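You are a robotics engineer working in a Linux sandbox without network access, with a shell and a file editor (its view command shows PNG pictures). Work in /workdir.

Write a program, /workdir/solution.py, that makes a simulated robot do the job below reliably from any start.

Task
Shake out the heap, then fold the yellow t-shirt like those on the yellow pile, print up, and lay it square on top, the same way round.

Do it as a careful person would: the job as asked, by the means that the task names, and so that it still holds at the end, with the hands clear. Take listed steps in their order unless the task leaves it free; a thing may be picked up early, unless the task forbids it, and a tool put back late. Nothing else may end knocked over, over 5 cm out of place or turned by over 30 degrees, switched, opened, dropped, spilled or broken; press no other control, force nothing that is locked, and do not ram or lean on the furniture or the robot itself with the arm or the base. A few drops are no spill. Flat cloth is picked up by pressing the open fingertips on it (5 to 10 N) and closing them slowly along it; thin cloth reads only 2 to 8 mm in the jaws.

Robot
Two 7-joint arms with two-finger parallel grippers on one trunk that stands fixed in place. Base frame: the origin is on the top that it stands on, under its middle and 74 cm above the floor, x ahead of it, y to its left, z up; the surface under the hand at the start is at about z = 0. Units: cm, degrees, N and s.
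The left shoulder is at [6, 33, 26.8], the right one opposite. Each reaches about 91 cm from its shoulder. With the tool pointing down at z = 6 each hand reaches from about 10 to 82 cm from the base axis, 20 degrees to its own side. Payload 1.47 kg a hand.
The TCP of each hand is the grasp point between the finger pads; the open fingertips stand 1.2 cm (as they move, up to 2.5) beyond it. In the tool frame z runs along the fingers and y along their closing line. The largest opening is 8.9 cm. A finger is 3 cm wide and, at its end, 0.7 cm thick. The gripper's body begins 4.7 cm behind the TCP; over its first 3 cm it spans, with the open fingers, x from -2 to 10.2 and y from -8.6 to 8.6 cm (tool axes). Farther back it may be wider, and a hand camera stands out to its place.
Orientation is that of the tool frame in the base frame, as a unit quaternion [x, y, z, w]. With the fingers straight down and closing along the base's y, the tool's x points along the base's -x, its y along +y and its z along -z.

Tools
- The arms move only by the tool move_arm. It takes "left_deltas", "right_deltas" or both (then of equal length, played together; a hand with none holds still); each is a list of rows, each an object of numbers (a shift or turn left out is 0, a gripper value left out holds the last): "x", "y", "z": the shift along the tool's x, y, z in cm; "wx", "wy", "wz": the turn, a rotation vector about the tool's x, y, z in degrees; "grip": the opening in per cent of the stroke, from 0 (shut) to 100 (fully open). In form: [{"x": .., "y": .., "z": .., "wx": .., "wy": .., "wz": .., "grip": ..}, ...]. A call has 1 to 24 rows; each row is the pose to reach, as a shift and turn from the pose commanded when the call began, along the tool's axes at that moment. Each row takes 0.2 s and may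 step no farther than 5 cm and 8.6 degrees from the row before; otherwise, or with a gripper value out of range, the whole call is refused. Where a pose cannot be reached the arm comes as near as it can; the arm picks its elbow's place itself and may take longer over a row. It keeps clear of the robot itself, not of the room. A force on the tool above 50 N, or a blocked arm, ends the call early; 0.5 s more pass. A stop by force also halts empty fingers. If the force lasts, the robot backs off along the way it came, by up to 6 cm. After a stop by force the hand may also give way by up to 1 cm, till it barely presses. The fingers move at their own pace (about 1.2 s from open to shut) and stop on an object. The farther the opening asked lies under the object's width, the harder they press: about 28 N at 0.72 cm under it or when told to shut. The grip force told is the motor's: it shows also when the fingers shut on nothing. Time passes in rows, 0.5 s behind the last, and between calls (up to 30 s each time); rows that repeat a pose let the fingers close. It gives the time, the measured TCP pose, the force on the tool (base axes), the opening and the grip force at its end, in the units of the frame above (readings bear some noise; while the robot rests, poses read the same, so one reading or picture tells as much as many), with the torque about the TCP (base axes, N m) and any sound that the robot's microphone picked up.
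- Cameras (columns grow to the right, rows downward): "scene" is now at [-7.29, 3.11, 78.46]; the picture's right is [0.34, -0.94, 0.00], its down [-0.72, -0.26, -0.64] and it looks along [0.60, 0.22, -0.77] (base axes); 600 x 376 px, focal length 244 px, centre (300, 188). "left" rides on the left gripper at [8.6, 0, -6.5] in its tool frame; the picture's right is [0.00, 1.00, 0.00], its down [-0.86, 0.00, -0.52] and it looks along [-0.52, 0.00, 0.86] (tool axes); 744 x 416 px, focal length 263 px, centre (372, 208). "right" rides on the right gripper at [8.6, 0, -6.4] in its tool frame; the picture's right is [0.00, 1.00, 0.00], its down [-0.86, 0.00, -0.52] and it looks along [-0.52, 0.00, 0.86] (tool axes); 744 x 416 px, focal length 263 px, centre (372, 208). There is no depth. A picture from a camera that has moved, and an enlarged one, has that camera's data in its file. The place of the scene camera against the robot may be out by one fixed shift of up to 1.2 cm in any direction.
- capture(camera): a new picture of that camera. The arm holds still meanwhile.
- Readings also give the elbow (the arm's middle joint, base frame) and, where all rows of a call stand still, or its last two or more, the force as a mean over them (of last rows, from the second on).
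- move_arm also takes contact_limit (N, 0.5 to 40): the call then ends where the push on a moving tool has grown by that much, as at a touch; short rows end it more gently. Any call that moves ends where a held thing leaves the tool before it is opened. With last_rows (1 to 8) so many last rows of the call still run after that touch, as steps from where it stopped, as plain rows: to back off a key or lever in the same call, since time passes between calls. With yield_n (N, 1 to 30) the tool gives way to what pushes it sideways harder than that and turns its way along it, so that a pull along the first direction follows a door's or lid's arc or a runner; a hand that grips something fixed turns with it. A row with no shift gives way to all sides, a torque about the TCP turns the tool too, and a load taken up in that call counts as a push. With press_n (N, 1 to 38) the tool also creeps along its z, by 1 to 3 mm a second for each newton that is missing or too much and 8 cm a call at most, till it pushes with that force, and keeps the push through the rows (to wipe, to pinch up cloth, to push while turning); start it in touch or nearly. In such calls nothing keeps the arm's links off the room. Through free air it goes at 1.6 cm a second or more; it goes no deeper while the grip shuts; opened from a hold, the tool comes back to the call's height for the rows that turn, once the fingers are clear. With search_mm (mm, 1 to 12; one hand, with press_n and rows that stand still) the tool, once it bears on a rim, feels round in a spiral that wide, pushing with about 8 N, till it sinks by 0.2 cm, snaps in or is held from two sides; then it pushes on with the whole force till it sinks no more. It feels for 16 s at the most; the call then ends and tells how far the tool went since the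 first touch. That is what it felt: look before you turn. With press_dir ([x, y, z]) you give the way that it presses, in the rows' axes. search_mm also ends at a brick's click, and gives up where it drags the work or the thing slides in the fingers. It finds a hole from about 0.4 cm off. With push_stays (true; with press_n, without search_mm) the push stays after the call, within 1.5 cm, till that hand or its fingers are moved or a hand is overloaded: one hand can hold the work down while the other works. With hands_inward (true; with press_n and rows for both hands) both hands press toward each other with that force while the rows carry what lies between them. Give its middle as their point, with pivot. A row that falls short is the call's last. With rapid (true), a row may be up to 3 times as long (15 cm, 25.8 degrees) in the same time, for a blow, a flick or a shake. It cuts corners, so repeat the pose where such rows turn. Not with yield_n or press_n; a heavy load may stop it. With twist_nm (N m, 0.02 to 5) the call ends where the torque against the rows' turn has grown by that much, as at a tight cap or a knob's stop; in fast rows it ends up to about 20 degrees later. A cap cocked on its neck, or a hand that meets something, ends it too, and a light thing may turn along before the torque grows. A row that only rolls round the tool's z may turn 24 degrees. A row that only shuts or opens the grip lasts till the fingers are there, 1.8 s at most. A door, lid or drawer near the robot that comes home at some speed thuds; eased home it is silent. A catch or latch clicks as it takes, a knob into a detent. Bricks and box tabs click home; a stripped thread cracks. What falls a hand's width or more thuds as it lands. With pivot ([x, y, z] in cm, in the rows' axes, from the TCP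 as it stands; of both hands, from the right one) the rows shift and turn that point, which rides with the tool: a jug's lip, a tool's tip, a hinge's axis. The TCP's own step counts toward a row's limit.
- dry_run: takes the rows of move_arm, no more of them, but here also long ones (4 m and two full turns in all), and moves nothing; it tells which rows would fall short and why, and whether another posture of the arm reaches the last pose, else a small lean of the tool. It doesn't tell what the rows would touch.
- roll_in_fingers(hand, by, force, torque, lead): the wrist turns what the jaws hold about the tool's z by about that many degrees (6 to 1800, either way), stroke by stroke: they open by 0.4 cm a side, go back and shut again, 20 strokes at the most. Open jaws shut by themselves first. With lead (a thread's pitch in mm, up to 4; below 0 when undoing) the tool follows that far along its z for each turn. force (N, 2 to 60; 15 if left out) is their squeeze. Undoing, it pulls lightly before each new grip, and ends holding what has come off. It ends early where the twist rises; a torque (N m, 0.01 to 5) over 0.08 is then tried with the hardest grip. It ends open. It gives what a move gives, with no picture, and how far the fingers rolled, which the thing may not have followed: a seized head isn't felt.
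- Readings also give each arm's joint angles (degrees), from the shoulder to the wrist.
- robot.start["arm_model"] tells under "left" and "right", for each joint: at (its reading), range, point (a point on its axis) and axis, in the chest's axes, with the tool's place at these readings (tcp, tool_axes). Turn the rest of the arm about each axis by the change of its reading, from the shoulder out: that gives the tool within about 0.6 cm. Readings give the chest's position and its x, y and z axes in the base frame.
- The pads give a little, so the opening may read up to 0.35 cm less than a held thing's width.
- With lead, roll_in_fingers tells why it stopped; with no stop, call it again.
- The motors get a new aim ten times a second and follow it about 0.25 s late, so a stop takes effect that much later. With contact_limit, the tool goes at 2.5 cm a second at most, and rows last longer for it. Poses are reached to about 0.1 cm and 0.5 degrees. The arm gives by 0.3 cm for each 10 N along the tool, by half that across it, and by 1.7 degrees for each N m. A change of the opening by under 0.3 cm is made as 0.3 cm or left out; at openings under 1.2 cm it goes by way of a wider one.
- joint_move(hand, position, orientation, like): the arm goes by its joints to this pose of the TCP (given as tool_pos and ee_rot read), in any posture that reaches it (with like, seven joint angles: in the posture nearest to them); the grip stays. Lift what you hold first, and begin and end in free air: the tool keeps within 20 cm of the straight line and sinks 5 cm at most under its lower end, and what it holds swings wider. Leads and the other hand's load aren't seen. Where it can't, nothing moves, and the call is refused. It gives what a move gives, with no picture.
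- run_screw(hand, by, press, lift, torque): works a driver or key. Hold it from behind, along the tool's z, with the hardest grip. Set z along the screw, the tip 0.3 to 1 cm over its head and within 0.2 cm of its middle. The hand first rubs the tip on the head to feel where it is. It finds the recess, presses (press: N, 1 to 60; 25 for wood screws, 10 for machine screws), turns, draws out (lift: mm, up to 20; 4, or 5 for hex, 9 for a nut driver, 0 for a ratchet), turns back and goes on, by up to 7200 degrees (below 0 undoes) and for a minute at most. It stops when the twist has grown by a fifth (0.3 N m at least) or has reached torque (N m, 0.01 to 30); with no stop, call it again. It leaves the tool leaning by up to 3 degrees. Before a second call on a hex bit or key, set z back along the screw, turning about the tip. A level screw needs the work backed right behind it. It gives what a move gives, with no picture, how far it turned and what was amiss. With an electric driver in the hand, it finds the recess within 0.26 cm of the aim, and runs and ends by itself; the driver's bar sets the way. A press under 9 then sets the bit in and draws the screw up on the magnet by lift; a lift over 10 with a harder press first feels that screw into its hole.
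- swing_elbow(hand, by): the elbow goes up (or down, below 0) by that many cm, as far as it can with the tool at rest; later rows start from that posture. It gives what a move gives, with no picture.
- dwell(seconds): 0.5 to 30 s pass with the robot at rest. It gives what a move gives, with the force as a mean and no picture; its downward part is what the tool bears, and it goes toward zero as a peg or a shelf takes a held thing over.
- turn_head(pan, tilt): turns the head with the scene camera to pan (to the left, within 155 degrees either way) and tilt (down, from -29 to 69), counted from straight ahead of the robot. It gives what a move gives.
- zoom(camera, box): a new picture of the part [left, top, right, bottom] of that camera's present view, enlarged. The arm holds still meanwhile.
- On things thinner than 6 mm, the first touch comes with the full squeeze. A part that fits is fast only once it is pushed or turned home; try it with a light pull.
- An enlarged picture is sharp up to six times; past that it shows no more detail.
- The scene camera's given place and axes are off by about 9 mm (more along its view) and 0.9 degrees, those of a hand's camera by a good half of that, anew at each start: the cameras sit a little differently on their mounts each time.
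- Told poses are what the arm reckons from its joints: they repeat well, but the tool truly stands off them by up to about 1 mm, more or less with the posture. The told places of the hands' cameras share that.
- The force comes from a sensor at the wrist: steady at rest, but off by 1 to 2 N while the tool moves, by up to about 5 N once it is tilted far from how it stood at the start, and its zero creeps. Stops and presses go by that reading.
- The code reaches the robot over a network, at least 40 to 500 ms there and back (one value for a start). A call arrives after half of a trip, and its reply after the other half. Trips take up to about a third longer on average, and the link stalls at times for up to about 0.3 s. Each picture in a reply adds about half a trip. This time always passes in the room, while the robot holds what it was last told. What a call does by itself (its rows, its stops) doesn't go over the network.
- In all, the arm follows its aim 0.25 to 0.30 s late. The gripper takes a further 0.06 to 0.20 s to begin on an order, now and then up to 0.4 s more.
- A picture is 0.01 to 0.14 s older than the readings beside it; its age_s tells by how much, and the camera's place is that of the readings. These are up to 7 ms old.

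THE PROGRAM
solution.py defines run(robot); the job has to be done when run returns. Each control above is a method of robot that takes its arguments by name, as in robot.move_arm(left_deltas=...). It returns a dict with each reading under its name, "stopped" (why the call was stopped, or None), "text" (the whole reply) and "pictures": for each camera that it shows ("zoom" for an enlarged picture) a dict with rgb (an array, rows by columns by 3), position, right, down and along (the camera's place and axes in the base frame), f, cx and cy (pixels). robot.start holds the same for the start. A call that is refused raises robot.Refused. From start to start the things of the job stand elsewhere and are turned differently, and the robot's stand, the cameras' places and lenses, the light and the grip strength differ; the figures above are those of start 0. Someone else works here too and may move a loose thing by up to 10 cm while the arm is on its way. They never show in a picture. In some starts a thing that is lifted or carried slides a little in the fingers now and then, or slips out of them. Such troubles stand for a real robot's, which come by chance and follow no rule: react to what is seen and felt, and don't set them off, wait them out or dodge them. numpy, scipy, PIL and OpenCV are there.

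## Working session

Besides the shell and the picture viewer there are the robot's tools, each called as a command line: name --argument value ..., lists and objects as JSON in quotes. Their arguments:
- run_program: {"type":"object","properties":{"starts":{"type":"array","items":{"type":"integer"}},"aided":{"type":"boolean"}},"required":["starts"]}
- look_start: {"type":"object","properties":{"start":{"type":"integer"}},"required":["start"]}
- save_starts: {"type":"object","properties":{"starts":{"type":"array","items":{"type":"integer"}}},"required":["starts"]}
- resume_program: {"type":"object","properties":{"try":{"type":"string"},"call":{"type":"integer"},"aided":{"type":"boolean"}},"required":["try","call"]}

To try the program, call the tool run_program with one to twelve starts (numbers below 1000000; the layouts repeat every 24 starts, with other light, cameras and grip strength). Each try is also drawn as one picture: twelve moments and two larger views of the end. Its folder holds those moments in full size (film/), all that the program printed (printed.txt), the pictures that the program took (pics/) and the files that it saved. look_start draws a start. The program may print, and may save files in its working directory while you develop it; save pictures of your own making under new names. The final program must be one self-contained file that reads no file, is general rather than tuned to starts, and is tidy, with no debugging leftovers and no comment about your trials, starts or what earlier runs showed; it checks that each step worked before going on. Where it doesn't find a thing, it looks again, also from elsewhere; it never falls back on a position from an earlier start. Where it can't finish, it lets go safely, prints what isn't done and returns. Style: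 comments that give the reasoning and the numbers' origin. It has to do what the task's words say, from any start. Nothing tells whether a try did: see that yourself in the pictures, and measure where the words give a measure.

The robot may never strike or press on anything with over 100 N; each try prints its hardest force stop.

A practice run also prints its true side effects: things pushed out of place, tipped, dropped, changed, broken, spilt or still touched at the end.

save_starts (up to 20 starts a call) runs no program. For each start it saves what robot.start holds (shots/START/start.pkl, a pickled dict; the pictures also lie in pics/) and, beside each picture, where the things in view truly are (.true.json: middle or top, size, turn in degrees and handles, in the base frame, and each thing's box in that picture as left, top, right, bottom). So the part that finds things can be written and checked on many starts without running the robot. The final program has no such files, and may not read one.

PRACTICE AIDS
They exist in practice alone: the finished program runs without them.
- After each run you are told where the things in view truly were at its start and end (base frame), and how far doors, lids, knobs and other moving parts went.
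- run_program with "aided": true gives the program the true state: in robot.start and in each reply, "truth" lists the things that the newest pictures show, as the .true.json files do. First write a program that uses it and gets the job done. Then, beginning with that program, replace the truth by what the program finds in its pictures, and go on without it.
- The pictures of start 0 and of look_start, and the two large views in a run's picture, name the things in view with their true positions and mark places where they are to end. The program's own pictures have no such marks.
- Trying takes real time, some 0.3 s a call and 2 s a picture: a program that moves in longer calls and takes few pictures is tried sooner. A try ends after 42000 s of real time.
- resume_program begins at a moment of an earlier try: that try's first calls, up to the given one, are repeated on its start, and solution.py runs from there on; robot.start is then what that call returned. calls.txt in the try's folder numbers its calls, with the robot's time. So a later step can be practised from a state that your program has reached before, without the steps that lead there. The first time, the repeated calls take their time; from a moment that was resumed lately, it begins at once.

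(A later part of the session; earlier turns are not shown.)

```bash
cd /workdir && sed -n 1,330p src/d_job.py
```

```text
# ---------------------------------------------------------------------- the job

PILE_TOP = 4.1
PACKET_LENGTH = 22.7


class Style:
    direct, bite_opening, overhang, roll, sweep, half_stretch, lay_step = False, 45, 2.0, 0.0, 1.5, 1.0, 2.5


def tuck(frame, ends, way, lifts, floor, stretch=1.0):
    """Both hands' works for a fold between two points of the crease; way points to the flap."""
    half_jaw = AJAR * STROKE / 2
    tracks = []
    for end, lift in zip(ends, lifts):
        ahead, z = np.transpose([(0, 0), (-3, 4), (-lift - 2, lift), (2 - lift, lift - 2), (-1.5, floor + 1.4), (1, floor)])
        tracks.append(np.c_[end + (ahead[:, None] - half_jaw) * way, TIP + z])
    gap = tracks[1] - tracks[0]
    span = norm(gap[0]) * (1 + stretch / 40 * vec(0, 1, 1, 1, 1, 0.5))
    spread = (span - norm(gap))[:, None] / 2 * unit(gap[0])
    return [(frame.world(track), heading(way @ frame.axes), 15) for track in (tracks[0] - spread, tracks[1] + spread)]


def side_tuck(frame, side, hem=0.0, shoulder=41.6):
    ends = [vec(side * crease_x(y), y) for y in (hem + 1.8, shoulder - 1.8)]
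    return tuck(frame, ends, vec(side, 0), (10.0, 14.5), 0.9)


def half_tuck(frame, sides=(-8.6, 8.6), y=LENGTH - PACKET_LENGTH):
    return tuck(frame, [vec(x + k * 2.0, y) for k, x in zip((1, -1), sides)], vec(0, -1), (y, y), 1.8, Style.half_stretch)


def all_tucks(frame, sides=(1, -1)):
    return [side_tuck(frame, k) for k in sides] + ([] if Style.direct else [half_tuck(frame)])


def lay_profile(depth):
    """(ahead, z) from shaking to lying, for cloth that hangs `depth` cm from the fingertips.
    It touches down at a shallow slope, so the lowest edge trails instead of tucking under,
    and is drawn a little at the end to pull it smooth."""
    top = depth + TIP + 3
    return np.array([[depth / 2, top + 10], [depth + 3, top], [depth - 5, top - 7], [3, TIP + 2.2], [0, TIP + 0.8]])


SLEEVE_SPAN, HEM_SPAN, HEM_DEPTH = 43.0, 26.5, LENGTH - 2.5  # between the hands, and hanging from them
NARROW = 30
LOAD = [(k * 6.0, depth, 4.0) for k in (1, -1) for depth in (8, 16)]


class Layout:
    """Finds places on the table where the cloth has room and the hands can do their work."""

    CELL = 3

    def __init__(self, room, things):
        self.room = room
        self.grid = lattice(np.arange(-18, 85, self.CELL), np.arange(-60, 62, self.CELL))
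        self.free = np.minimum(room.free(self.grid), norm(self.grid[..., None, :] - things).min(-1) - 4)
        self.reach = {}
        for hand, high in product(HANDS, (False, True)):
            rooms = []
            for turn in (-100, 0, 100) if high else (-120, -60, 0, 60, 120):
                poses = np.concatenate([at_height(self.grid, 46.0 if high else TIP),
                                        bearing(hand, self.grid)[..., None] + turn, 0 * self.grid], -1)
                rooms.append(room.clearance_at(hand, within_reach(hand, poses) if high else poses))
            self.reach[hand, high] = np.maximum(np.max(rooms, 0), -10)

    def value(self, layer, points):
        cells = np.moveaxis((points[..., :2] - self.grid[0, 0]) / self.CELL, -1, 0)
        return ndimage.map_coordinates(layer, cells, order=1, cval=-20)

    def places(self, cloth, tasks, angles, hands=HANDS):
        """For each angle the best frame and its room. cloth: local points that must lie on free
        table; tasks: pairs of lists of local points, one list for each hand."""
        origins = lattice(np.arange(4, 70, 1.5), np.arange(-44, 46, 1.5)).reshape(-1, 2)
        found = []
        for angle in angles:
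            turned = Frame((0, 0), angle)

            def reached(hand, points):
                return np.min([self.value(self.reach[hand, p[2] > 25], origins + p[:2]) for p in turned.world(points)], 0)

            rooms = [self.value(self.free, origins + p) for p in turned.world(cloth)]
            for first, second in tasks:
                rooms.append(np.max([np.minimum(reached(h, first), reached(OTHER[h], second)) for h in hands], 0))
            # Of places that are all roomy enough, the one with the most room all round is taken.
            rooms = np.array(rooms)
            best = np.argmax(np.minimum(rooms.min(0), ENOUGH + 2) + 0.1 * np.minimum(rooms, 12).mean(0))
            found.append((rooms[:, best].min(), Frame(origins[best], angle)))
        return found

    def flat_places(self):
        """Frames for the open shirt, with what each is worth to the folds that follow."""
        tasks = [[work[0][[0, 2, -1]] for work in fold] for fold in all_tucks(Frame((0, 0), 90))]
        tasks.append([np.insert(lay_profile(HEM_DEPTH)[[1, -1]], 0, k * HEM_SPAN / 2, 1) for k in (1, -1)])
        found = []
        for clear, frame in self.places(PATTERN.outline[::20], tasks, np.arange(-180, 180, 15)):
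            if clear > -1:
                worths = [plan_pair(self.room, fold).worth for fold in all_tucks(frame)]
                found.append((min(merit(clear), *worths) + 0.3 * np.mean(worths), frame))
        return found


class Job:
    def __init__(self, robot):
        self.first_pictures = list(robot.start["pictures"].values())
        self.room = find_room(self.first_pictures)
        self.arms = Arms(robot, self.room)
        self.head, self.offsets = None, [np.zeros(2)]
        self.pile = self.pile_hand = self.layout = self.flat_places = None
        self.done = []  # what was done to the shirt since it was last shaken out

    # ---- looking

    def picture(self, camera):
        return self.arms.call("capture", camera=camera)["pictures"][camera]

    def scene(self, pan, tilt):
        if self.head != (pan, tilt):
            self.arms.call("turn_head", pan=pan, tilt=tilt)
            self.head = pan, tilt
        return self.picture("scene")

    def look_down(self, hand, centre, z, size):
        """The patch at a place, seen by a hand's camera from just high enough to show all of it:
        clear of the fingers the camera sees from 7 degrees one side of straight down to 42 the other."""
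        height = z + size / 1.02
        views = np.array([pose(hand, centre + (0.39 * (height - z) - 8.6) * along(yaw), height - 6.5, yaw)
                          for yaw in np.arange(0, 360, 20)])
        views = np.r_[views, within_reach(hand, views)]
        worths = merit(self.room.clearance_at(hand, views)) - abs(views[:, 3] - bearing(hand, views)) / 200
        self.arms.travel({hand: views[np.argmax(worths)]})
        seen = patches(self.picture(hand), self.room, z)
        return min(seen, key=lambda patch: norm(patch.centre - centre) - patch.area / 30, default=None)

    @staticmethod
    def nearer_hand(point):
        return min(HANDS, key=lambda hand: norm(point - SHOULDER[hand][:2]))

    def measure_packet(self, hand, centre, z):
        """Looks at a folded shirt from above, again if it is not in the middle of the view."""
        for _ in range(3):
            patch = self.look_down(hand, centre, z, 38)
            if patch is None:
                break
            if not patch.cut and norm(patch.centre - centre) < 4:
                return Packet(patch)
            centre = patch.centre
        raise Trouble("no folded shirt is seen there")

    def survey(self):
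        """Finds the pile and what else lies on the table."""
        self.arms.park()
        pictures = [self.picture(hand) for hand in HANDS] + [self.scene(pan, 58) for pan in (-115, -55, 0)]
        self.room = self.arms.room = find_room(self.first_pictures + pictures)
        things = [other_things(picture, self.room) for picture in pictures]
        seen = [patch for picture in pictures for patch in patches(picture, self.room, PILE_TOP)]
        for patch in sorted(seen, key=lambda p: -p.box()[3] - min(len(p.printed()), 200) / 1000):
            hand = self.nearer_hand(patch.centre)
            try:
                pile = self.measure_packet(hand, patch.centre, PILE_TOP)
            except Trouble:
                continue
            if pile.fill > 0.9:
                things += [pile.patch.points[::23], pile.patch.outline[::6], other_things(pile.patch.picture, self.room)]
                self.pile, self.pile_hand, self.layout = pile, hand, Layout(self.room, np.concatenate(things))
                self.flat_places = [(worth + 0.5 * self.stack_plan(Frame(frame.world((0, LENGTH - PACKET_LENGTH)), frame.angle))[0], frame)
                                    for worth, frame in self.layout.flat_places()]
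                self.arms.park()
                return
        raise Trouble("the yellow pile was not found")

    def trued(self, picture):
        """A picture of the head's camera, shifted by what the hands' cameras found it to be off."""
        offset = np.median(self.offsets, 0)
        return dict(picture, position=picture["position"] + np.r_[offset, 0], offset=offset)

    def off_pile(self, points):
        """How far points lie outside the pile's rectangle (negative: inside)."""
        return (abs(self.pile.local(points)) - (self.pile.width / 2, self.pile.length / 2)).max(-1)

    def look(self):
        """The loose shirt as the head sees it, enlarged; None if it is nowhere beside the pile."""
        for pan, tilt in ((0, 58), (40, 58), (-40, 58), (0, 40), (-90, 62), (-140, 58), (100, 62)):
            picture = self.trued(self.scene(pan, tilt))
            loose = [p for p in patches(picture, self.room, 0.5) if p.area * np.mean(self.off_pile(p.points) > 5) > 60]
            if loose and not loose[0].cut:
                pixels = project(picture, at_height(loose[0].outline, 0.5))
                box = np.r_[np.maximum(pixels.min(0) - 12, 0), np.minimum(pixels.max(0) + 12, picture["rgb"].shape[1::-1])]
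                enlarged = self.arms.call("zoom", camera="scene", box=box.astype(int).tolist())["pictures"]["zoom"]
                return min(patches(self.trued(enlarged), self.room, 0.5) + loose[:1],
                           key=lambda p: norm(p.centre - loose[0].centre) + 3 * (p is loose[0]))
        return None

    # ---- gripping

    def take(self, patch, paths, opening=AJAR, anchored=False, floor=0.0, near=9.0, alike=False):
        """Pinches at the start of each path. From just above, each hand's camera corrects the
        place; these corrections are returned. A hand that comes up empty tries farther in."""
        arms = self.arms
        draws = {h: anchored * unit(path[1, :2] - path[0, :2]) * opening * STROKE / 2 for h, path in paths.items()}
        starts = {hand: shifted(path[0], -draws[hand]) for hand, path in paths.items()}
        arms.travel({hand: raised(start, HOVER - TIP) for hand, start in starts.items()})
        shifts = {hand: self.correction(patch, hand, start[:2], near) for hand, start in starts.items()}
        if alike:
            shifts = dict.fromkeys(shifts, np.mean(list(shifts.values()), 0))
        empty = list(paths)
        for deeper in (0.0, 1.0, 2.0):
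            arms.pinch({h: shifted(starts[h], shifts[h] + deeper * patch.inward(starts[h][:2], 5.0)[0]) for h in empty},
                       opening, floor, draws)
            empty = [hand for hand in empty if not arms.holds(hand)]
            if not empty:
                return shifts
            arms.let_go(empty, opening)
        raise Trouble("the cloth would not be pinched")

    def correction(self, patch, hand, point, near):
        shift, agreement = realign(patch, self.picture(hand), point, near)
        if agreement < 0.85 or abs(shift).max() > 6:
            raise Trouble("the cloth is not where it was seen")
        if "offset" in patch.picture:
            self.offsets.append(patch.picture["offset"] + shift)
        return shift

    @staticmethod
    def rim_grip(patch, point):
        """Just inside the rim, closing across it: that takes the edge and little else."""
        point = patch.outline[np.argmin(norm(patch.outline - point))]
        inward = patch.inward(point, 3.5)[0]
        return point + 1.6 * inward, heading(inward)

    def shake(self, tops, times):
        beat = vec(-11, -11, 0, 0)
        self.arms.play({h: top + np.outer(np.tile(beat, times), vec(0, 0, 1, 0, 0, 0)) for h, top in tops.items()})

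    # ---- opening the heap

    def trail_plan(self, patch, tip, hand):
        """A way to lift the shirt by one tip and draw it out toward that hand's own side."""
        point, closing = self.rim_grip(patch, tip)
        idle = standing(elbow_up(OTHER[hand], self.arms.rest_pose(OTHER[hand])))
        task = [(0, 0, 12), (0, 50, 58)], [(0, 30, TIP), (0, 46, TIP)]
        cloth = list(product((-9, 0, 9), (10, 20, 30, 40, 52))) + [(0, 0)]
        plans = []
        for clear, frame in self.layout.places(cloth, [task], -90 * SIDE[hand] + vec(-20, -10, 0, 10, 20), [hand]):
            points = np.r_[at_height([point, point], vec(TIP, 16)), frame.world([(0, 36, 66), (0, 52, 57), (0, 0, 12)])]
            # The tool turns with the arm, as a twist does no harm to cloth hanging from one tip.
            turn = bearing(hand, points) - bearing(hand, point)
            plan = best_together({hand: ways_to_work(self.room, hand, points, closing + turn, 45), OTHER[hand]: idle})
            plans.append(Plan(plan.worth + merit(clear), plan.room, {hand: plan.paths[hand]}))
        return max(plans, key=lambda plan: plan.worth)

    def trail(self, patch, paths):
        """Lifts, shakes and draws out the shirt. What hung lowest then lies farthest from the hand."""
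        (hand, path), = paths.items()
        self.take(patch, paths)
        self.arms.follow({hand: path[1:3]}, 11, exact=8)
        self.shake({hand: path[2]}, 2)
        self.arms.follow({hand: path[3]}, 7, exact=8)
        self.arms.follow({hand: path[4]})
        self.arms.check_hold([hand])
        patch = self.look()
        if patch is None:
            raise Trouble("the shirt is not in view")
        return hand, patch, patch.farthest(lambda p: norm(p - path[4, :2]))

    def shake_out(self, patch):
        """Hung from any point, a shirt's lowest point is one of its corners, and hung from that,
        the corner across from it. Ends with the shirt laid down from these two."""
        arms, heaped = self.arms, patch.area < 500
        if heaped:
            patch = self.look_down(self.nearer_hand(patch.centre), patch.centre, 1.0, 34) or patch
            arms.park([OTHER[self.nearer_hand(patch.centre)]])
            tips = sorted(patch.tips(), key=lambda tip: patch.inward(tip, 6.0)[1])
        else:
            # What hung lowest between two hands is a corner already.
            a, b = patch.ends()
            tips = sorted(patch.tips(), key=lambda tip: -abs(Frame(a, heading(b - a)).local(tip)[0]))
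        plans = [self.trail_plan(patch, tip, self.nearer_hand(patch.centre if heaped else tip)) for tip in tips[:3]]
        plan = max(plans, key=lambda plan: min(plan.room, 1.0), default=Plan(0, -9, None))
        if plan.room < TOO_TIGHT:
            self.fetch(patch)
            return
        for count in range(3):
            hand, patch, tip = self.trail(patch, plan.paths)
            held = arms.pose(hand)
            # From corner to corner the shirt reaches 43 cm and more from under the raised hand.
            if count == 2 or (count >= heaped and norm(tip - held[:2]) > 41):
                break
            plan = self.trail_plan(patch, tip, OTHER[hand])
            need(plan.room)
            arms.let_go([hand])
            arms.park([hand])
        paths = self.spread_plan([self.rim_grip(patch, tip), (held[:2], held[3] - 90)], hand)
        self.take(patch, {OTHER[hand]: paths[OTHER[hand]]})
        self.spread(paths, 2)
        self.done = ["heap"]

    def fetch(self, patch):
        """Brings a shirt from the pile or from a corner of the table to its middle."""
        arms = self.arms
        if patch is None:
            point, floor = self.pile.origin, PILE_TOP + 1.0
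        else:
            points = patch.points[::7]
            point = points[np.argmax(np.minimum(np.minimum(-patch.outside(points), self.off_pile(points) - 2), 4)
                                     + np.minimum(self.room.free(points), 12) / 3)]
            floor = 1.0
        hand = self.nearer_hand(point)
        ways = ways_to_work(self.room, hand, at_height([point, point], vec(floor + TIP, 36)), 0, 90)
        best = np.argmax(merit(ways.rooms) - ways.costs / 4)
        need(ways.rooms[best])
        grip, top = ways.paths[best]
        arms.travel({hand: raised(grip, HOVER - TIP)})
        arms.pinch({hand: grip}, 65, floor, {hand: np.zeros(2)})
        arms.check_hold([hand])
        self.done = []
        arms.follow({hand: top})
        self.set_down(hand)

    def set_down(self, hand):
        arms = self.arms
        spot = pose(hand, vec(34, 6 * SIDE[hand]), 36)
        arms.travel({hand: spot}, [(0, 10, 4)])
        arms.follow({hand: raised(spot, -27)}, 7)
        arms.let_go([hand])
        arms.park()
```

```bash
cd /workdir && sed -n 330,602p src/d_job.py; cat src/z15.py src/y_log.py
```

```text
    @staticmethod
    def carry_works(grips, frame, sign, span, depth, slack):
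        """Both hands' ways from their grips up to the shaking and down into a frame;
        sign tells on which side of the frame the first grip ends."""
        (a, _), (b, _) = grips
        turn = wrap(heading(sign * frame.axes[0]) - heading(a - b))
        profile = lay_profile(depth)
        middle = ((a + b) / 2 + frame.world((0, profile[0, 0]))) / 2
        works = []
        for k, (point, closing) in zip((1, -1), grips):
            halfway = middle + k * along(heading(a - b) + turn / 2) * norm(a - b) / 2
            points = np.r_[at_height([point, point, halfway], vec(TIP, 14, 0.7 * profile[0, 1])),
                           frame.world(np.insert(profile, 0, k * sign * span / 2, 1))]
            works.append((points, closing + turn * np.r_[0, 0, 0.5, np.ones(len(profile))], slack))
        return works, turn

    def best_carry(self, candidates, holder=None):
        """candidates: (worth of the place, works, turn). Plans the likeliest few in full.
        holder is the hand that has the second grip already."""
        plans = []
        for place, works, turn in sorted(candidates, key=lambda c: abs(c[2]) / 60 - c[0])[:30]:
            if len(plans) >= 7 and max(plan.room for plan in plans) > 0:
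                break
            if holder:
                holding = self.arms.pose(holder), self.arms.joints(holder)
                plan = best_together({OTHER[holder]: ways_to_work(self.room, OTHER[holder], *works[0]),
                                      holder: ways_to_work(self.room, holder, *works[1], holding=holding)})
            else:
                plan = plan_pair(self.room, works)
            plans.append(plan._replace(worth=place + plan.worth - abs(turn) / 90))
        plan = max(plans, key=lambda plan: (plan.room > TOO_TIGHT, plan.worth), default=Plan(0, -9, None))
        need(plan.room)
        return plan.paths

    def spread_plan(self, grips, holder=None, span=None, liking=0.0):
        span, depth = span or float(np.clip(norm(grips[0][0] - grips[1][0]) + 3, 30, 50)), 33.0
        lay = [np.insert(lay_profile(depth)[[1, -1]], 0, k * span / 2, 1) for k in (1, -1)]
        regrip = [[(k * 14, depth - 5, TIP), (k * span / 2, 0, TIP)] for k in (1, -1)]
        rim = subdivide(np.array([(0, -8), (8, -8), (span / 2 + 2, 0), (span / 2, 14), (14, depth), (0, depth)]), 2)
        angles = np.r_[-45:46:15, 150:211:15]
        candidates = []
        for (clear, frame), sign in product(self.layout.places(np.r_[rim, rim * (-1, 1)], [lay, regrip], angles), (1, -1)):
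            works, turn = self.carry_works(grips, frame, sign, span, depth, 60)
            if abs(turn) < 150 and clear > -2:
                # Drawn toward the robot, the far end lies where it is best seen and reached.
                candidates.append((merit(clear) - abs(wrap(frame.angle)) / 180 + liking * sign, works, turn))
        return self.best_carry(candidates, holder)

    def spread(self, paths, shakes):
        """Lifts the shirt by both grips, draws it taut, shakes it and lays it down."""
        arms = self.arms
        outward = {hand: unit(paths[hand][3, :2] - paths[OTHER[hand]][3, :2]) for hand in HANDS}
        planned = norm(paths[LEFT][3, :2] - paths[RIGHT][3, :2])
        span = min(norm(arms.pose(LEFT)[:2] - arms.pose(RIGHT)[:2]), planned)

        def at_span(index):
            return {hand: shifted(paths[hand][index], outward[hand] * (span - planned) / 2) for hand in HANDS}

        arms.follow({hand: np.r_[paths[hand][1:3], [top]] for hand, top in at_span(3).items()}, 9)
        # The cloth gives about 1 cm a newton, and a pinch holds at least 5 N.
        while True:
            arms.check_hold(HANDS)
            pull = -np.mean([arms.reading(hand, "force")[:2] @ outward[hand] for hand in HANDS])
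            if pull > 1.0 or span > planned + 6:
                break
            span += 2.5 if planned > 35 else 1.5
            arms.follow(at_span(3))
        span -= np.clip(pull - 0.8, 0, 2.5) * planned / 60
        if shakes:
            self.shake(at_span(3), shakes)
        laying = arms.sidestep(at_span(slice(4, None)))
        arms.follow({hand: path[0] for hand, path in laying.items()}, 7)
        arms.follow({hand: path[1:] for hand, path in laying.items()})
        arms.check_hold(HANDS)
        arms.let_go(HANDS)
        arms.park()

    def by_hem(self, patch, body):
        """Lays the shirt from its hem corners into a place for folding. It is turned over if it
        lies open without showing its print; under a collar flap the print cannot be told."""
        inset, grips = NARROW * STROKE / 2 - 0.4, []
        for k in (1, -1):
            way = unit(vec(k, -1))
            corner = patch.rim_from(body, HEM_CORNER * (k, 1) - 6 * way, way)
            grips.append((body.world(corner - inset * way), heading(way @ body.axes)))
        face_down = patch.rim_from(body, vec(0, 20), vec(0, 1))[1] > 37 and len(patch.printed()) < FULL_PRINT / 3
        candidates = []
        for (worth, frame), sign in product(self.flat_places, (1, -1)):
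            works, turn = self.carry_works(grips, Frame(frame.world((0, 1)), frame.angle), sign, HEM_SPAN, HEM_DEPTH, 30)
            if abs(turn) < 150:
                candidates.append((worth + 5 * sign * (-1 if face_down else 1), works, turn))
        paths = self.best_carry(candidates)
        self.take(patch, paths, NARROW)
        self.spread(paths, 0)

    def by_sleeves(self, patch, tips):
        face_down = len(patch.printed()) < FULL_PRINT / 3
        paths = self.spread_plan([self.rim_grip(patch, tip) for tip in tips], span=SLEEVE_SPAN, liking=2 if face_down else -2)
        self.take(patch, paths)
        self.spread(paths, 1)

    def by_diagonal(self, patch, corners):
        paths = self.spread_plan([self.rim_grip(patch, corner) for corner in corners])
        self.take(patch, paths)
        self.spread(paths, 2)

    def open_further(self, patch):
        """Lays the shirt down once more, from the best two corners that it shows; False if there are none."""
        done, body = self.done, find_hem(patch)
        if body and done[-3:] != ["hem"] * 3:
            done.append("hem")
            self.by_hem(patch, body)
            return True
        shirt = Shirt(patch)
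        if shirt.misfit > 1.9:
            return False
        hems, tips = ([shirt.free_corner(point * (k, 1)) for k in (1, -1)] for point in (HEM_CORNER, SLEEVE_TIP))
        if all(tip is not None for tip in tips) and done[-2:] != ["sleeves"] * 2:
            done.append("sleeves")
            self.by_sleeves(patch, tips)
            return True
        for corners in zip(hems, tips[::-1]):
            if all(corner is not None for corner in corners) and done[-1] != "diagonal":
                done.append("diagonal")
                self.by_diagonal(patch, corners)
                return True
        return False

    # ---- folding

    def fold_once(self, patch, works, floor, near):
        plan = plan_pair(self.room, works)
        need(plan.room)
        shifts = self.take(patch, plan.paths, AJAR, True, floor, near, alike=True)
        paths = {hand: shifted(path, shifts[hand]) for hand, path in plan.paths.items()}
        self.arms.follow({hand: path[1:3] for hand, path in paths.items()}, 4.0)
        self.arms.follow({hand: path[3:] for hand, path in paths.items()}, 3.0)
        self.arms.check_hold(HANDS)
        self.arms.let_go(HANDS, NARROW)

    def fold_side(self, shirt):
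        k, patch = shirt.open_sides[0], shirt.patch
        hem, shoulder = (patch.rim_from(shirt, vec(k * crease_x(y), y), vec(0, way))[1] for y, way in ((8, -1), (34, 1)))
        self.done.append("side")
        self.fold_once(patch, side_tuck(shirt, k, hem, shoulder), 0.0, 11.0)
        self.arms.park()

    def fold_across(self, shirt):
        """Gives the packet as a patch, and a frame at the middle of its fold."""
        patch, y = shirt.patch, shirt.neck - PACKET_LENGTH
        sides = [patch.rim_from(shirt, vec(0, y), vec(k, 0))[0] for k in (-1, 1)]
        if Style.direct:
            return patch, Frame(shirt.world((np.mean(sides), y)), shirt.angle)
        self.done.append("across")
        self.fold_once(patch, half_tuck(shirt, sides, y), 0.3, 26.0)
        self.arms.park()
        packet = self.measure_packet(self.pile_hand, shirt.world((0, y + PACKET_LENGTH / 2)), 1.5)
        return packet.patch, Frame(packet.world((0, -packet.length / 2)), packet.angle)

    # ---- stacking

    def stack_plan(self, fold, floor=0.0):
        """The way up from the middle of the fold, and the way down onto the pile."""
        pile, hand = self.pile, self.pile_hand
        half_jaw = Style.bite_opening * STROKE / 2
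        bite = half_jaw if Style.direct else 2 * half_jaw - 0.6
        depth = PACKET_LENGTH - bite
        carry = PILE_TOP + TIP + depth + 4
        if Style.direct:
            lift = [(0, 0, TIP + t * (carry - TIP)) for t in (0, 0.3, 0.6, 1)]
        else:
            lift = [(0, bite, TIP), (0, bite + 0.2 * depth, TIP + 0.5 * depth), (0, bite + 0.6 * depth, TIP + 0.95 * depth),
                    (0, bite + 0.8 * depth, carry - floor)]
        lift = fold.world(lift) + floor * UP
        end, top = bite - 0.5 - PACKET_LENGTH / 2, PILE_TOP + TIP
        back = end + depth + Style.overhang
        lay = pile.world([(0, back + 2, carry), (0, back, top + depth - Style.overhang / 4), (0, end + 0.5 * depth, top + 0.7 * depth - Style.overhang / 2),
                          (0, end + 2.5, top + 3.3), (0, end, top + 1.0)])

        def best(points, yaw, leans, costs):
            """The worth, the room and the path with the best of the leans."""
            paths = np.tile(pose(hand, points.mean(0), 0, yaw), (len(leans), len(points), 1))
            paths[..., :3], paths[..., 4:] = points, leans
            paths[:, 1:] = within_reach(hand, paths[:, 1:])
            fine = subdivide(paths, 2)
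            rooms = self.room.clearance(hand, fine, joints_along(hand, fine)).min(-1)
            worths = merit(rooms) - costs
            return worths.max(), rooms[worths.argmax()], paths[worths.argmax()]

        tips = vec(0, 10, -10, 20, -20)
        kinds = np.array(list(product(tips, (-20, -10, 0, 10, 20, 30))))
        leans = kinds[:, None, :1] * pile.axes[0] + kinds[:, None, 1:] * vec(0, 0, 0.3, 1, 1)[:, None] * pile.axes[1]
        plans = []
        for yaw, turn in product((90, -90), (0, 10, -10, 20, -20)):
            up = best(lift, fold.angle + yaw + turn, tips[:, None, None] * along(fold.angle + yaw + turn), (tips / 12) ** 2)
            down = best(lay, pile.angle + yaw + turn, leans, (kinds[:, 0] / 12) ** 2 + abs(kinds[:, 1] - Style.roll) / 20)
            plans.append((min(up[0], down[0]) + 0.3 * (up[0] + down[0]) - abs(turn) / 8, min(up[1], down[1]), up[2], down[2]))
        return max(plans, key=lambda plan: plan[0])

    def stack(self, patch, fold, floor=0.0):
        arms, hand = self.arms, self.pile_hand
        _, tight, up, down = self.stack_plan(fold, floor)
        need(tight)
        shift = self.take(patch, {hand: up}, Style.bite_opening, not Style.direct, floor + 0.4, 26.0 if Style.direct else 12.0)[hand]
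        self.done.append("stack")
        arms.follow({hand: shifted(up[1:], shift)}, 3.5)
        arms.check_hold([hand])
        self.peek("lifted")
        arms.travel({hand: down[0]}, LOAD)
        arms.check_hold([hand])
        self.peek("over")
        arms.follow({hand: down[1:]}, Style.lay_step)
        self.peek("laid")
        back, rise = np.transpose([(0.3, 0.1), (0.8, 0.2), (1.3, 0.3), (1.3, 0.5), (2.3, Style.sweep), (3.5, Style.sweep),
                                   (4.3, Style.sweep + 1), (4.3, 5), (4.3, 9)])
        back = back * (1 if Style.sweep else 0.3)
        arms.play({hand: arms.pose(hand) + np.c_[np.outer(-back, self.pile.axes[1]), rise, np.zeros((len(back), 3))]}, {hand: NARROW})

    # ---- the whole

    def recover(self):
        """Sets down whatever is held, and clears the view."""
        arms = self.arms
        low = [hand for hand in HANDS if arms.pose(hand)[2] < 16]
        high = [hand for hand in HANDS if arms.holds(hand) and hand not in low]
        if low + high[1:]:
            arms.let_go(low + high[1:])
        arms.park([hand for hand in HANDS if hand not in high[:1]])
        if high:
            self.done = []
            self.set_down(high[0])

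    def step(self):
        """Looks at the shirt and does the next thing to it. True once it lies on the pile."""
        patch = self.look()
        if patch is None and "stack" not in self.done:
            raise Trouble("the shirt is not in view")
        if patch is None or self.off_pile(patch.points).min() < -5:
            self.fetch(patch)
            return False
        shirt = FaceUp(patch)
        if self.done and self.done.count("side") < 4 and self.foldable(shirt):
            if shirt.open_sides:
                self.fold_side(shirt)
                return False
            self.pile = self.measure_packet(self.pile_hand, self.pile.origin, PILE_TOP)
            self.stack(*self.fold_across(shirt))
            return True
        if not 0 < len(self.done) < 8 or not self.open_further(patch):
            self.shake_out(patch)
        return False

    def foldable(self, shirt):
        return not shirt.flaw and all(plan_pair(self.room, works).room > TOO_TIGHT for works in all_tucks(shirt, shirt.open_sides))

    def work(self):
        self.survey()
        troubled = False
        for _ in range(30):
            try:
                if troubled:
                    self.recover()
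                troubled = False
                if self.step():
                    return
            except Trouble as trouble:
                print("trying again:", trouble)
                troubled = True
        raise Trouble("the shirt is not folded and on the pile")

    def peek(self, tag):
        pass
for n in ('survey', 'look', 'take', 'shake_out', 'trail', 'spread', 'fold_once', 'fold_side', 'fold_across', 'stack', 'recover', 'look_down', 'by_hem', 'by_sleeves', 'by_diagonal', 'fetch', 'set_down'): traced(Job, n)
traced(Job, 'best_carry', lambda r: [r[LEFT][[0, -1]], r[RIGHT][[0, -1]]])
traced(Job, 'measure_packet', lambda p: [p.origin, float(p.angle), p.width, p.length, round(p.fill, 3), 'print', p.local(np.median(p.patch.printed(), 0))])
traced(Arms, 'thread_plan', lambda r: [float(r[0]), r[1][::4]])
_foldable = Job.foldable
def foldable(self, s):
    r = _foldable(self, s)
    if s.misfit < 0.95 or r: log('   FACE', s.origin, float(s.angle), 'mis', round(s.misfit, 2), 'open', s.open_sides, 'neck', s.neck, 'gap', s.gaps.max(), s.flaw, r, *[np.array([s.patch.rim_from(s, vec(0, y), vec(k, 0))[0] for y in (3, 12, 21, 30, 38)]) for k in (-1, 1)])
    return r
Job.foldable = foldable
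_further, _shake_out, _recover = Job.open_further, Job.shake_out, Job.recover
def open_further(self, *a):
    if self.arms.last['clock'] > 305: raise RuntimeError('too long')
    return _further(self, *a)
def shake_out(self, *a):
    if self.arms.last['clock'] > 235: raise RuntimeError('too long')
    return _shake_out(self, *a)
def recover(self):
    T.fails = getattr(T, 'fails', 0) + 1
    if T.fails > 4: raise RuntimeError('too many troubles')
    _recover(self)
Job.open_further, Job.shake_out, Job.recover = open_further, shake_out, recover
def result(job, tag):
    T.tag = tag; near = job.look_down(RIGHT, job.pile.origin, 5.5, 38); job.peek(tag)
    t, p = shirt_truth(), max(T.truth['folded yellow t-shirt'], key=lambda t: t['centre'][2]); f = Frame(p['centre'][:2], p['yaw'] + 90)
    log('RESULT', tag, 'corners', f.local(np.array(t['corners'])), 'own', f.local(np.array(t['own_corners'])), 'neck', f.local(np.array(t['neck'])), 'top', t['top_z'], 'open', t['lies_open'], 'pile err', f.local(job.pile.origin), float(wrap(job.pile.angle - f.angle)))
    print(tag, 'top', t['top_z'])
    return near
def smooth(job, y, force, wide):
    arms, h, pile = job.arms, RIGHT, job.pile; T.tag = 'smooth'
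    ways = ways_to_work(job.room, h, pile.world([(0, y, PILE_TOP + TIP + 1), (0, y, PILE_TOP + TIP + 1)]), pile.angle + 90, 15)
    best = np.argmax(merit(ways.rooms) - ways.costs); need(ways.rooms[best]); p = ways.paths[best, 0]
    arms.travel({h: raised(p, 8)}); arms.follow({h: [raised(p, 3), raised(p, 0.6)]}, 2.5, grips={h: 50})
    for _ in range(3):
        arms.call('move_arm', press_n=force, right_deltas=[{}] * 3)
        if arms.reading(h, 'force')[2] > force / 2: break
    arms.call('move_arm', press_n=force, right_deltas=[{'z': 0.015 * (wide - 50) * t * t, 'grip': 50 + (wide - 50) * t} for t in (0.25, 0.5, 0.75, 1.0, 1.0)])
    job.peek('smoothing'); arms.let_go([h], wide)
VARIANTS = {  # layout: settings
    0:  dict(direct=True, bite_opening=45, overhang=2.0, sweep=1.5),
    2:  dict(direct=True, bite_opening=70, overhang=5.0, sweep=1.5),
    7:  dict(direct=True, bite_opening=100, overhang=2.0, sweep=1.5, roll=30),
    6:  dict(direct=True, bite_opening=45, overhang=7.0, sweep=0.0, roll=30),
    9:  dict(direct=True, bite_opening=70, overhang=2.0, sweep=2.2, lay_step=4.5),
    14: dict(direct=True, bite_opening=100, overhang=7.0, sweep=1.5),
    11: dict(bite_opening=45, overhang=2.0, sweep=1.5, half_stretch=0.0),
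    16: dict(bite_opening=35, overhang=5.0, sweep=0.0, half_stretch=0.0),
    19: dict(bite_opening=65, overhang=5.0, sweep=1.5),
    10: dict(bite_opening=45, overhang=7.0, sweep=2.2, roll=30),
    21: dict(bite_opening=35, overhang=2.0, sweep=1.5, lay_step=4.5),
    23: dict(bite_opening=65, overhang=7.0, sweep=0.0, roll=30, half_stretch=0.0),
}
def run(robot):
    s = layout_of(robot)
    for k, v in VARIANTS.get(s, {}).items(): setattr(Style, k, v)
    log('layout', s, VARIANTS.get(s)); T.job = job = Job(robot)
    _survey = job.survey
    def survey():
        _survey(); log('room', job.room.angle, job.room.low, job.room.high); log('pile truth', T.truth.get('folded yellow t-shirt'))
        log('places', [(round(float(w), 1), int(f.angle), f.world((0, 21)).round().tolist()) for w, f in job.flat_places])
    job.survey = survey
    try:
        job.work(); log('DONE', job.done); result(job, 'end')
        if job.arms.last['clock'] < 385:
            smooth(job, 7.0, (3, 5)[s % 2], (80, 95)[s % 3 > 0]); result(job, 'end2')
        if job.arms.last['clock'] < 330:
            job.arms.park(); job.fetch(job.look()); T.tag = 'fetched'; job.look()
    except Exception as e:
        log(traceback.format_exc()); print('failed:', repr(e)[:100])
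        try: T.tag = 'fail'; job.scene(0, 58)
        except Exception: pass
    print(*job.done); log('NEEDS', min(T.needs), sorted(T.needs)[:6])


# ================================================================ trial harness (not part of the final program)
import pickle, time, traceback, json
HEAPS = [(51.2,29.5),(43.6,-3.6),(51.6,27.2),(43.6,5.2),(48.1,-4.7),(45.8,15.9),(46.5,0.1),(47.3,28.1),(47.4,11.3),(48.8,0.5),(46.3,-3.6),(52.1,34.9),
         (44.3,8.7),(37.4,29.2),(47.9,12.3),(43.1,-6.6),(38.4,22.8),(41.3,20.7),(47.0,16.0),(45.9,18.8),(39.7,24.8),(44.4,-4.0),(47.5,19.0),(37.8,2.5)]
class T:
    truth = {}; n = 0; k = 0; t0 = time.time(); tag = ''; job = None
def log(*a):
    with open('log.txt', 'a') as f: print(*[np.round(x, 1).tolist() if isinstance(x, (np.ndarray, float, np.floating)) else x for x in a], file=f)
def note_truth(r):
    by = {}
    for t in r.get('truth') or []: by.setdefault(t['name'], []).append(t)
    T.truth.update(by); return by
def shirt_truth(): return T.truth['yellow t-shirt'][0]
_call = Arms.call
def call(self, control, **a):
    try: r = _call(self, control, **a)
    except Exception as e:
        log('REFUSED', control, repr(e)[:300]); raise
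    T.n += 1; by = note_truth(r); L = self.last
    if control in ('capture', 'zoom'):
        name = a['camera'] if control == 'capture' else 'zoom'
        p = dict(r['pictures'][name]); T.k += 1
        p['jpg'] = cv2.imencode('.jpg', p.pop('rgb')[..., ::-1], [1, 96, cv2.IMWRITE_JPEG_SAMPLING_FACTOR, cv2.IMWRITE_JPEG_SAMPLING_FACTOR_444])[1].tobytes()
        p.update(truth=by, call=T.n, reading={k: v for k, v in L.items() if k not in ('pictures', 'text', 'truth', 'arm_model')})
        pickle.dump(p, open(f'p{T.k:03d}_{T.tag}_{name}.pkl', 'wb'))
        t = by.get('yellow t-shirt')
        log(f'[{T.n}] pic {T.k} {name}', *( ['TRUE', t[0].get('own_corners'), t[0].get('neck'), str(t[0].get('lies_open')), t[0].get('top_z')] if t else []))
    elif control != 'dry_run':
        out = [f"[{T.n} t={L['clock']} r={time.time()-T.t0:.0f}] {control[:4]}", {k: (np.round(v).astype(int).tolist() if k == 'like' else v) for k, v in a.items() if 'deltas' not in k and k not in ('position', 'orientation', 'hand')} or '']
        for h in HANDS:
            if h + '_deltas' in a or a.get('hand') == h:
                p = self.pose(h); e = links(h, elbow_up(h, p))[0][3]
                out += [h[0].upper(), len(a.get(h + '_deltas', [])), p, 'w', L[h + '_gripper_width'], 'F', L[h + '_force'], 'el', int(norm(self.reading(h, 'elbow') - e)), 'c', float(self.room.clearance(h, p, self.joints(h))), 'j', np.round(self.reading(h, 'joint angles')).astype(int)]
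        log(*out, 'STOPPED ' + str(r['stopped']) if r.get('stopped') else '')
    return r
Arms.call = call
def traced(cls, name, show=None):
    f = getattr(cls, name)
    def g(self, *a, **k):
        old, T.tag = T.tag, (name if name not in ('look', 'take', 'correction', 'look_down', 'measure_packet', 'trail', 'spread', 'fold_once') else T.tag + '-' + name[:4]); log('>>', name); t = time.process_time()
        try: r = f(self, *a, **k)
        except Trouble as e:
            log('<< TROUBLE', name, e); raise
        finally: T.tag = old
        if show: log('<<', name, *show(r), 'cpu', time.process_time() - t)
        return r
    setattr(cls, name, g)
def layout_of(robot):
    note_truth(robot.start)
    if 'yellow t-shirt' in T.truth: c = shirt_truth()['centre'][:2]
    else: c = None
    return None if c is None else int(np.argmin(norm(np.array(HEAPS) - c)))
_need = need
def need(c):
    if c < 2: log('   need', float(c))
    T.needs.append(round(float(c), 1)); _need(c)
T.needs = []
_realign = realign
def realign(patch, picture, point, near):
    r = _realign(patch, picture, point, near); log('   realign', point, r[0], round(float(r[1]), 3)); return r
def peek(self, tag):
    old, T.tag = T.tag, tag
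    try:
        h = RIGHT; p = self.arms.pose(h)
        self.picture(h)
        pic = self.scene(float(np.clip(np.round(heading(p[:2]) / 20) * 20, -150, 150)) if tag != 'lifted' else 0, 58)
        c = project(pic, p[:3] - (0, 0, 0 if tag == 'laid' else 10))
        box = np.clip(np.r_[c - (110, 70), c + (110, 70)], 0, (600, 376, 600, 376)).astype(int)
        if box[2] - box[0] > 30 and box[3] - box[1] > 30: self.arms.call('zoom', camera='scene', box=box.tolist())
    finally: T.tag = old
Job.peek = peek
```

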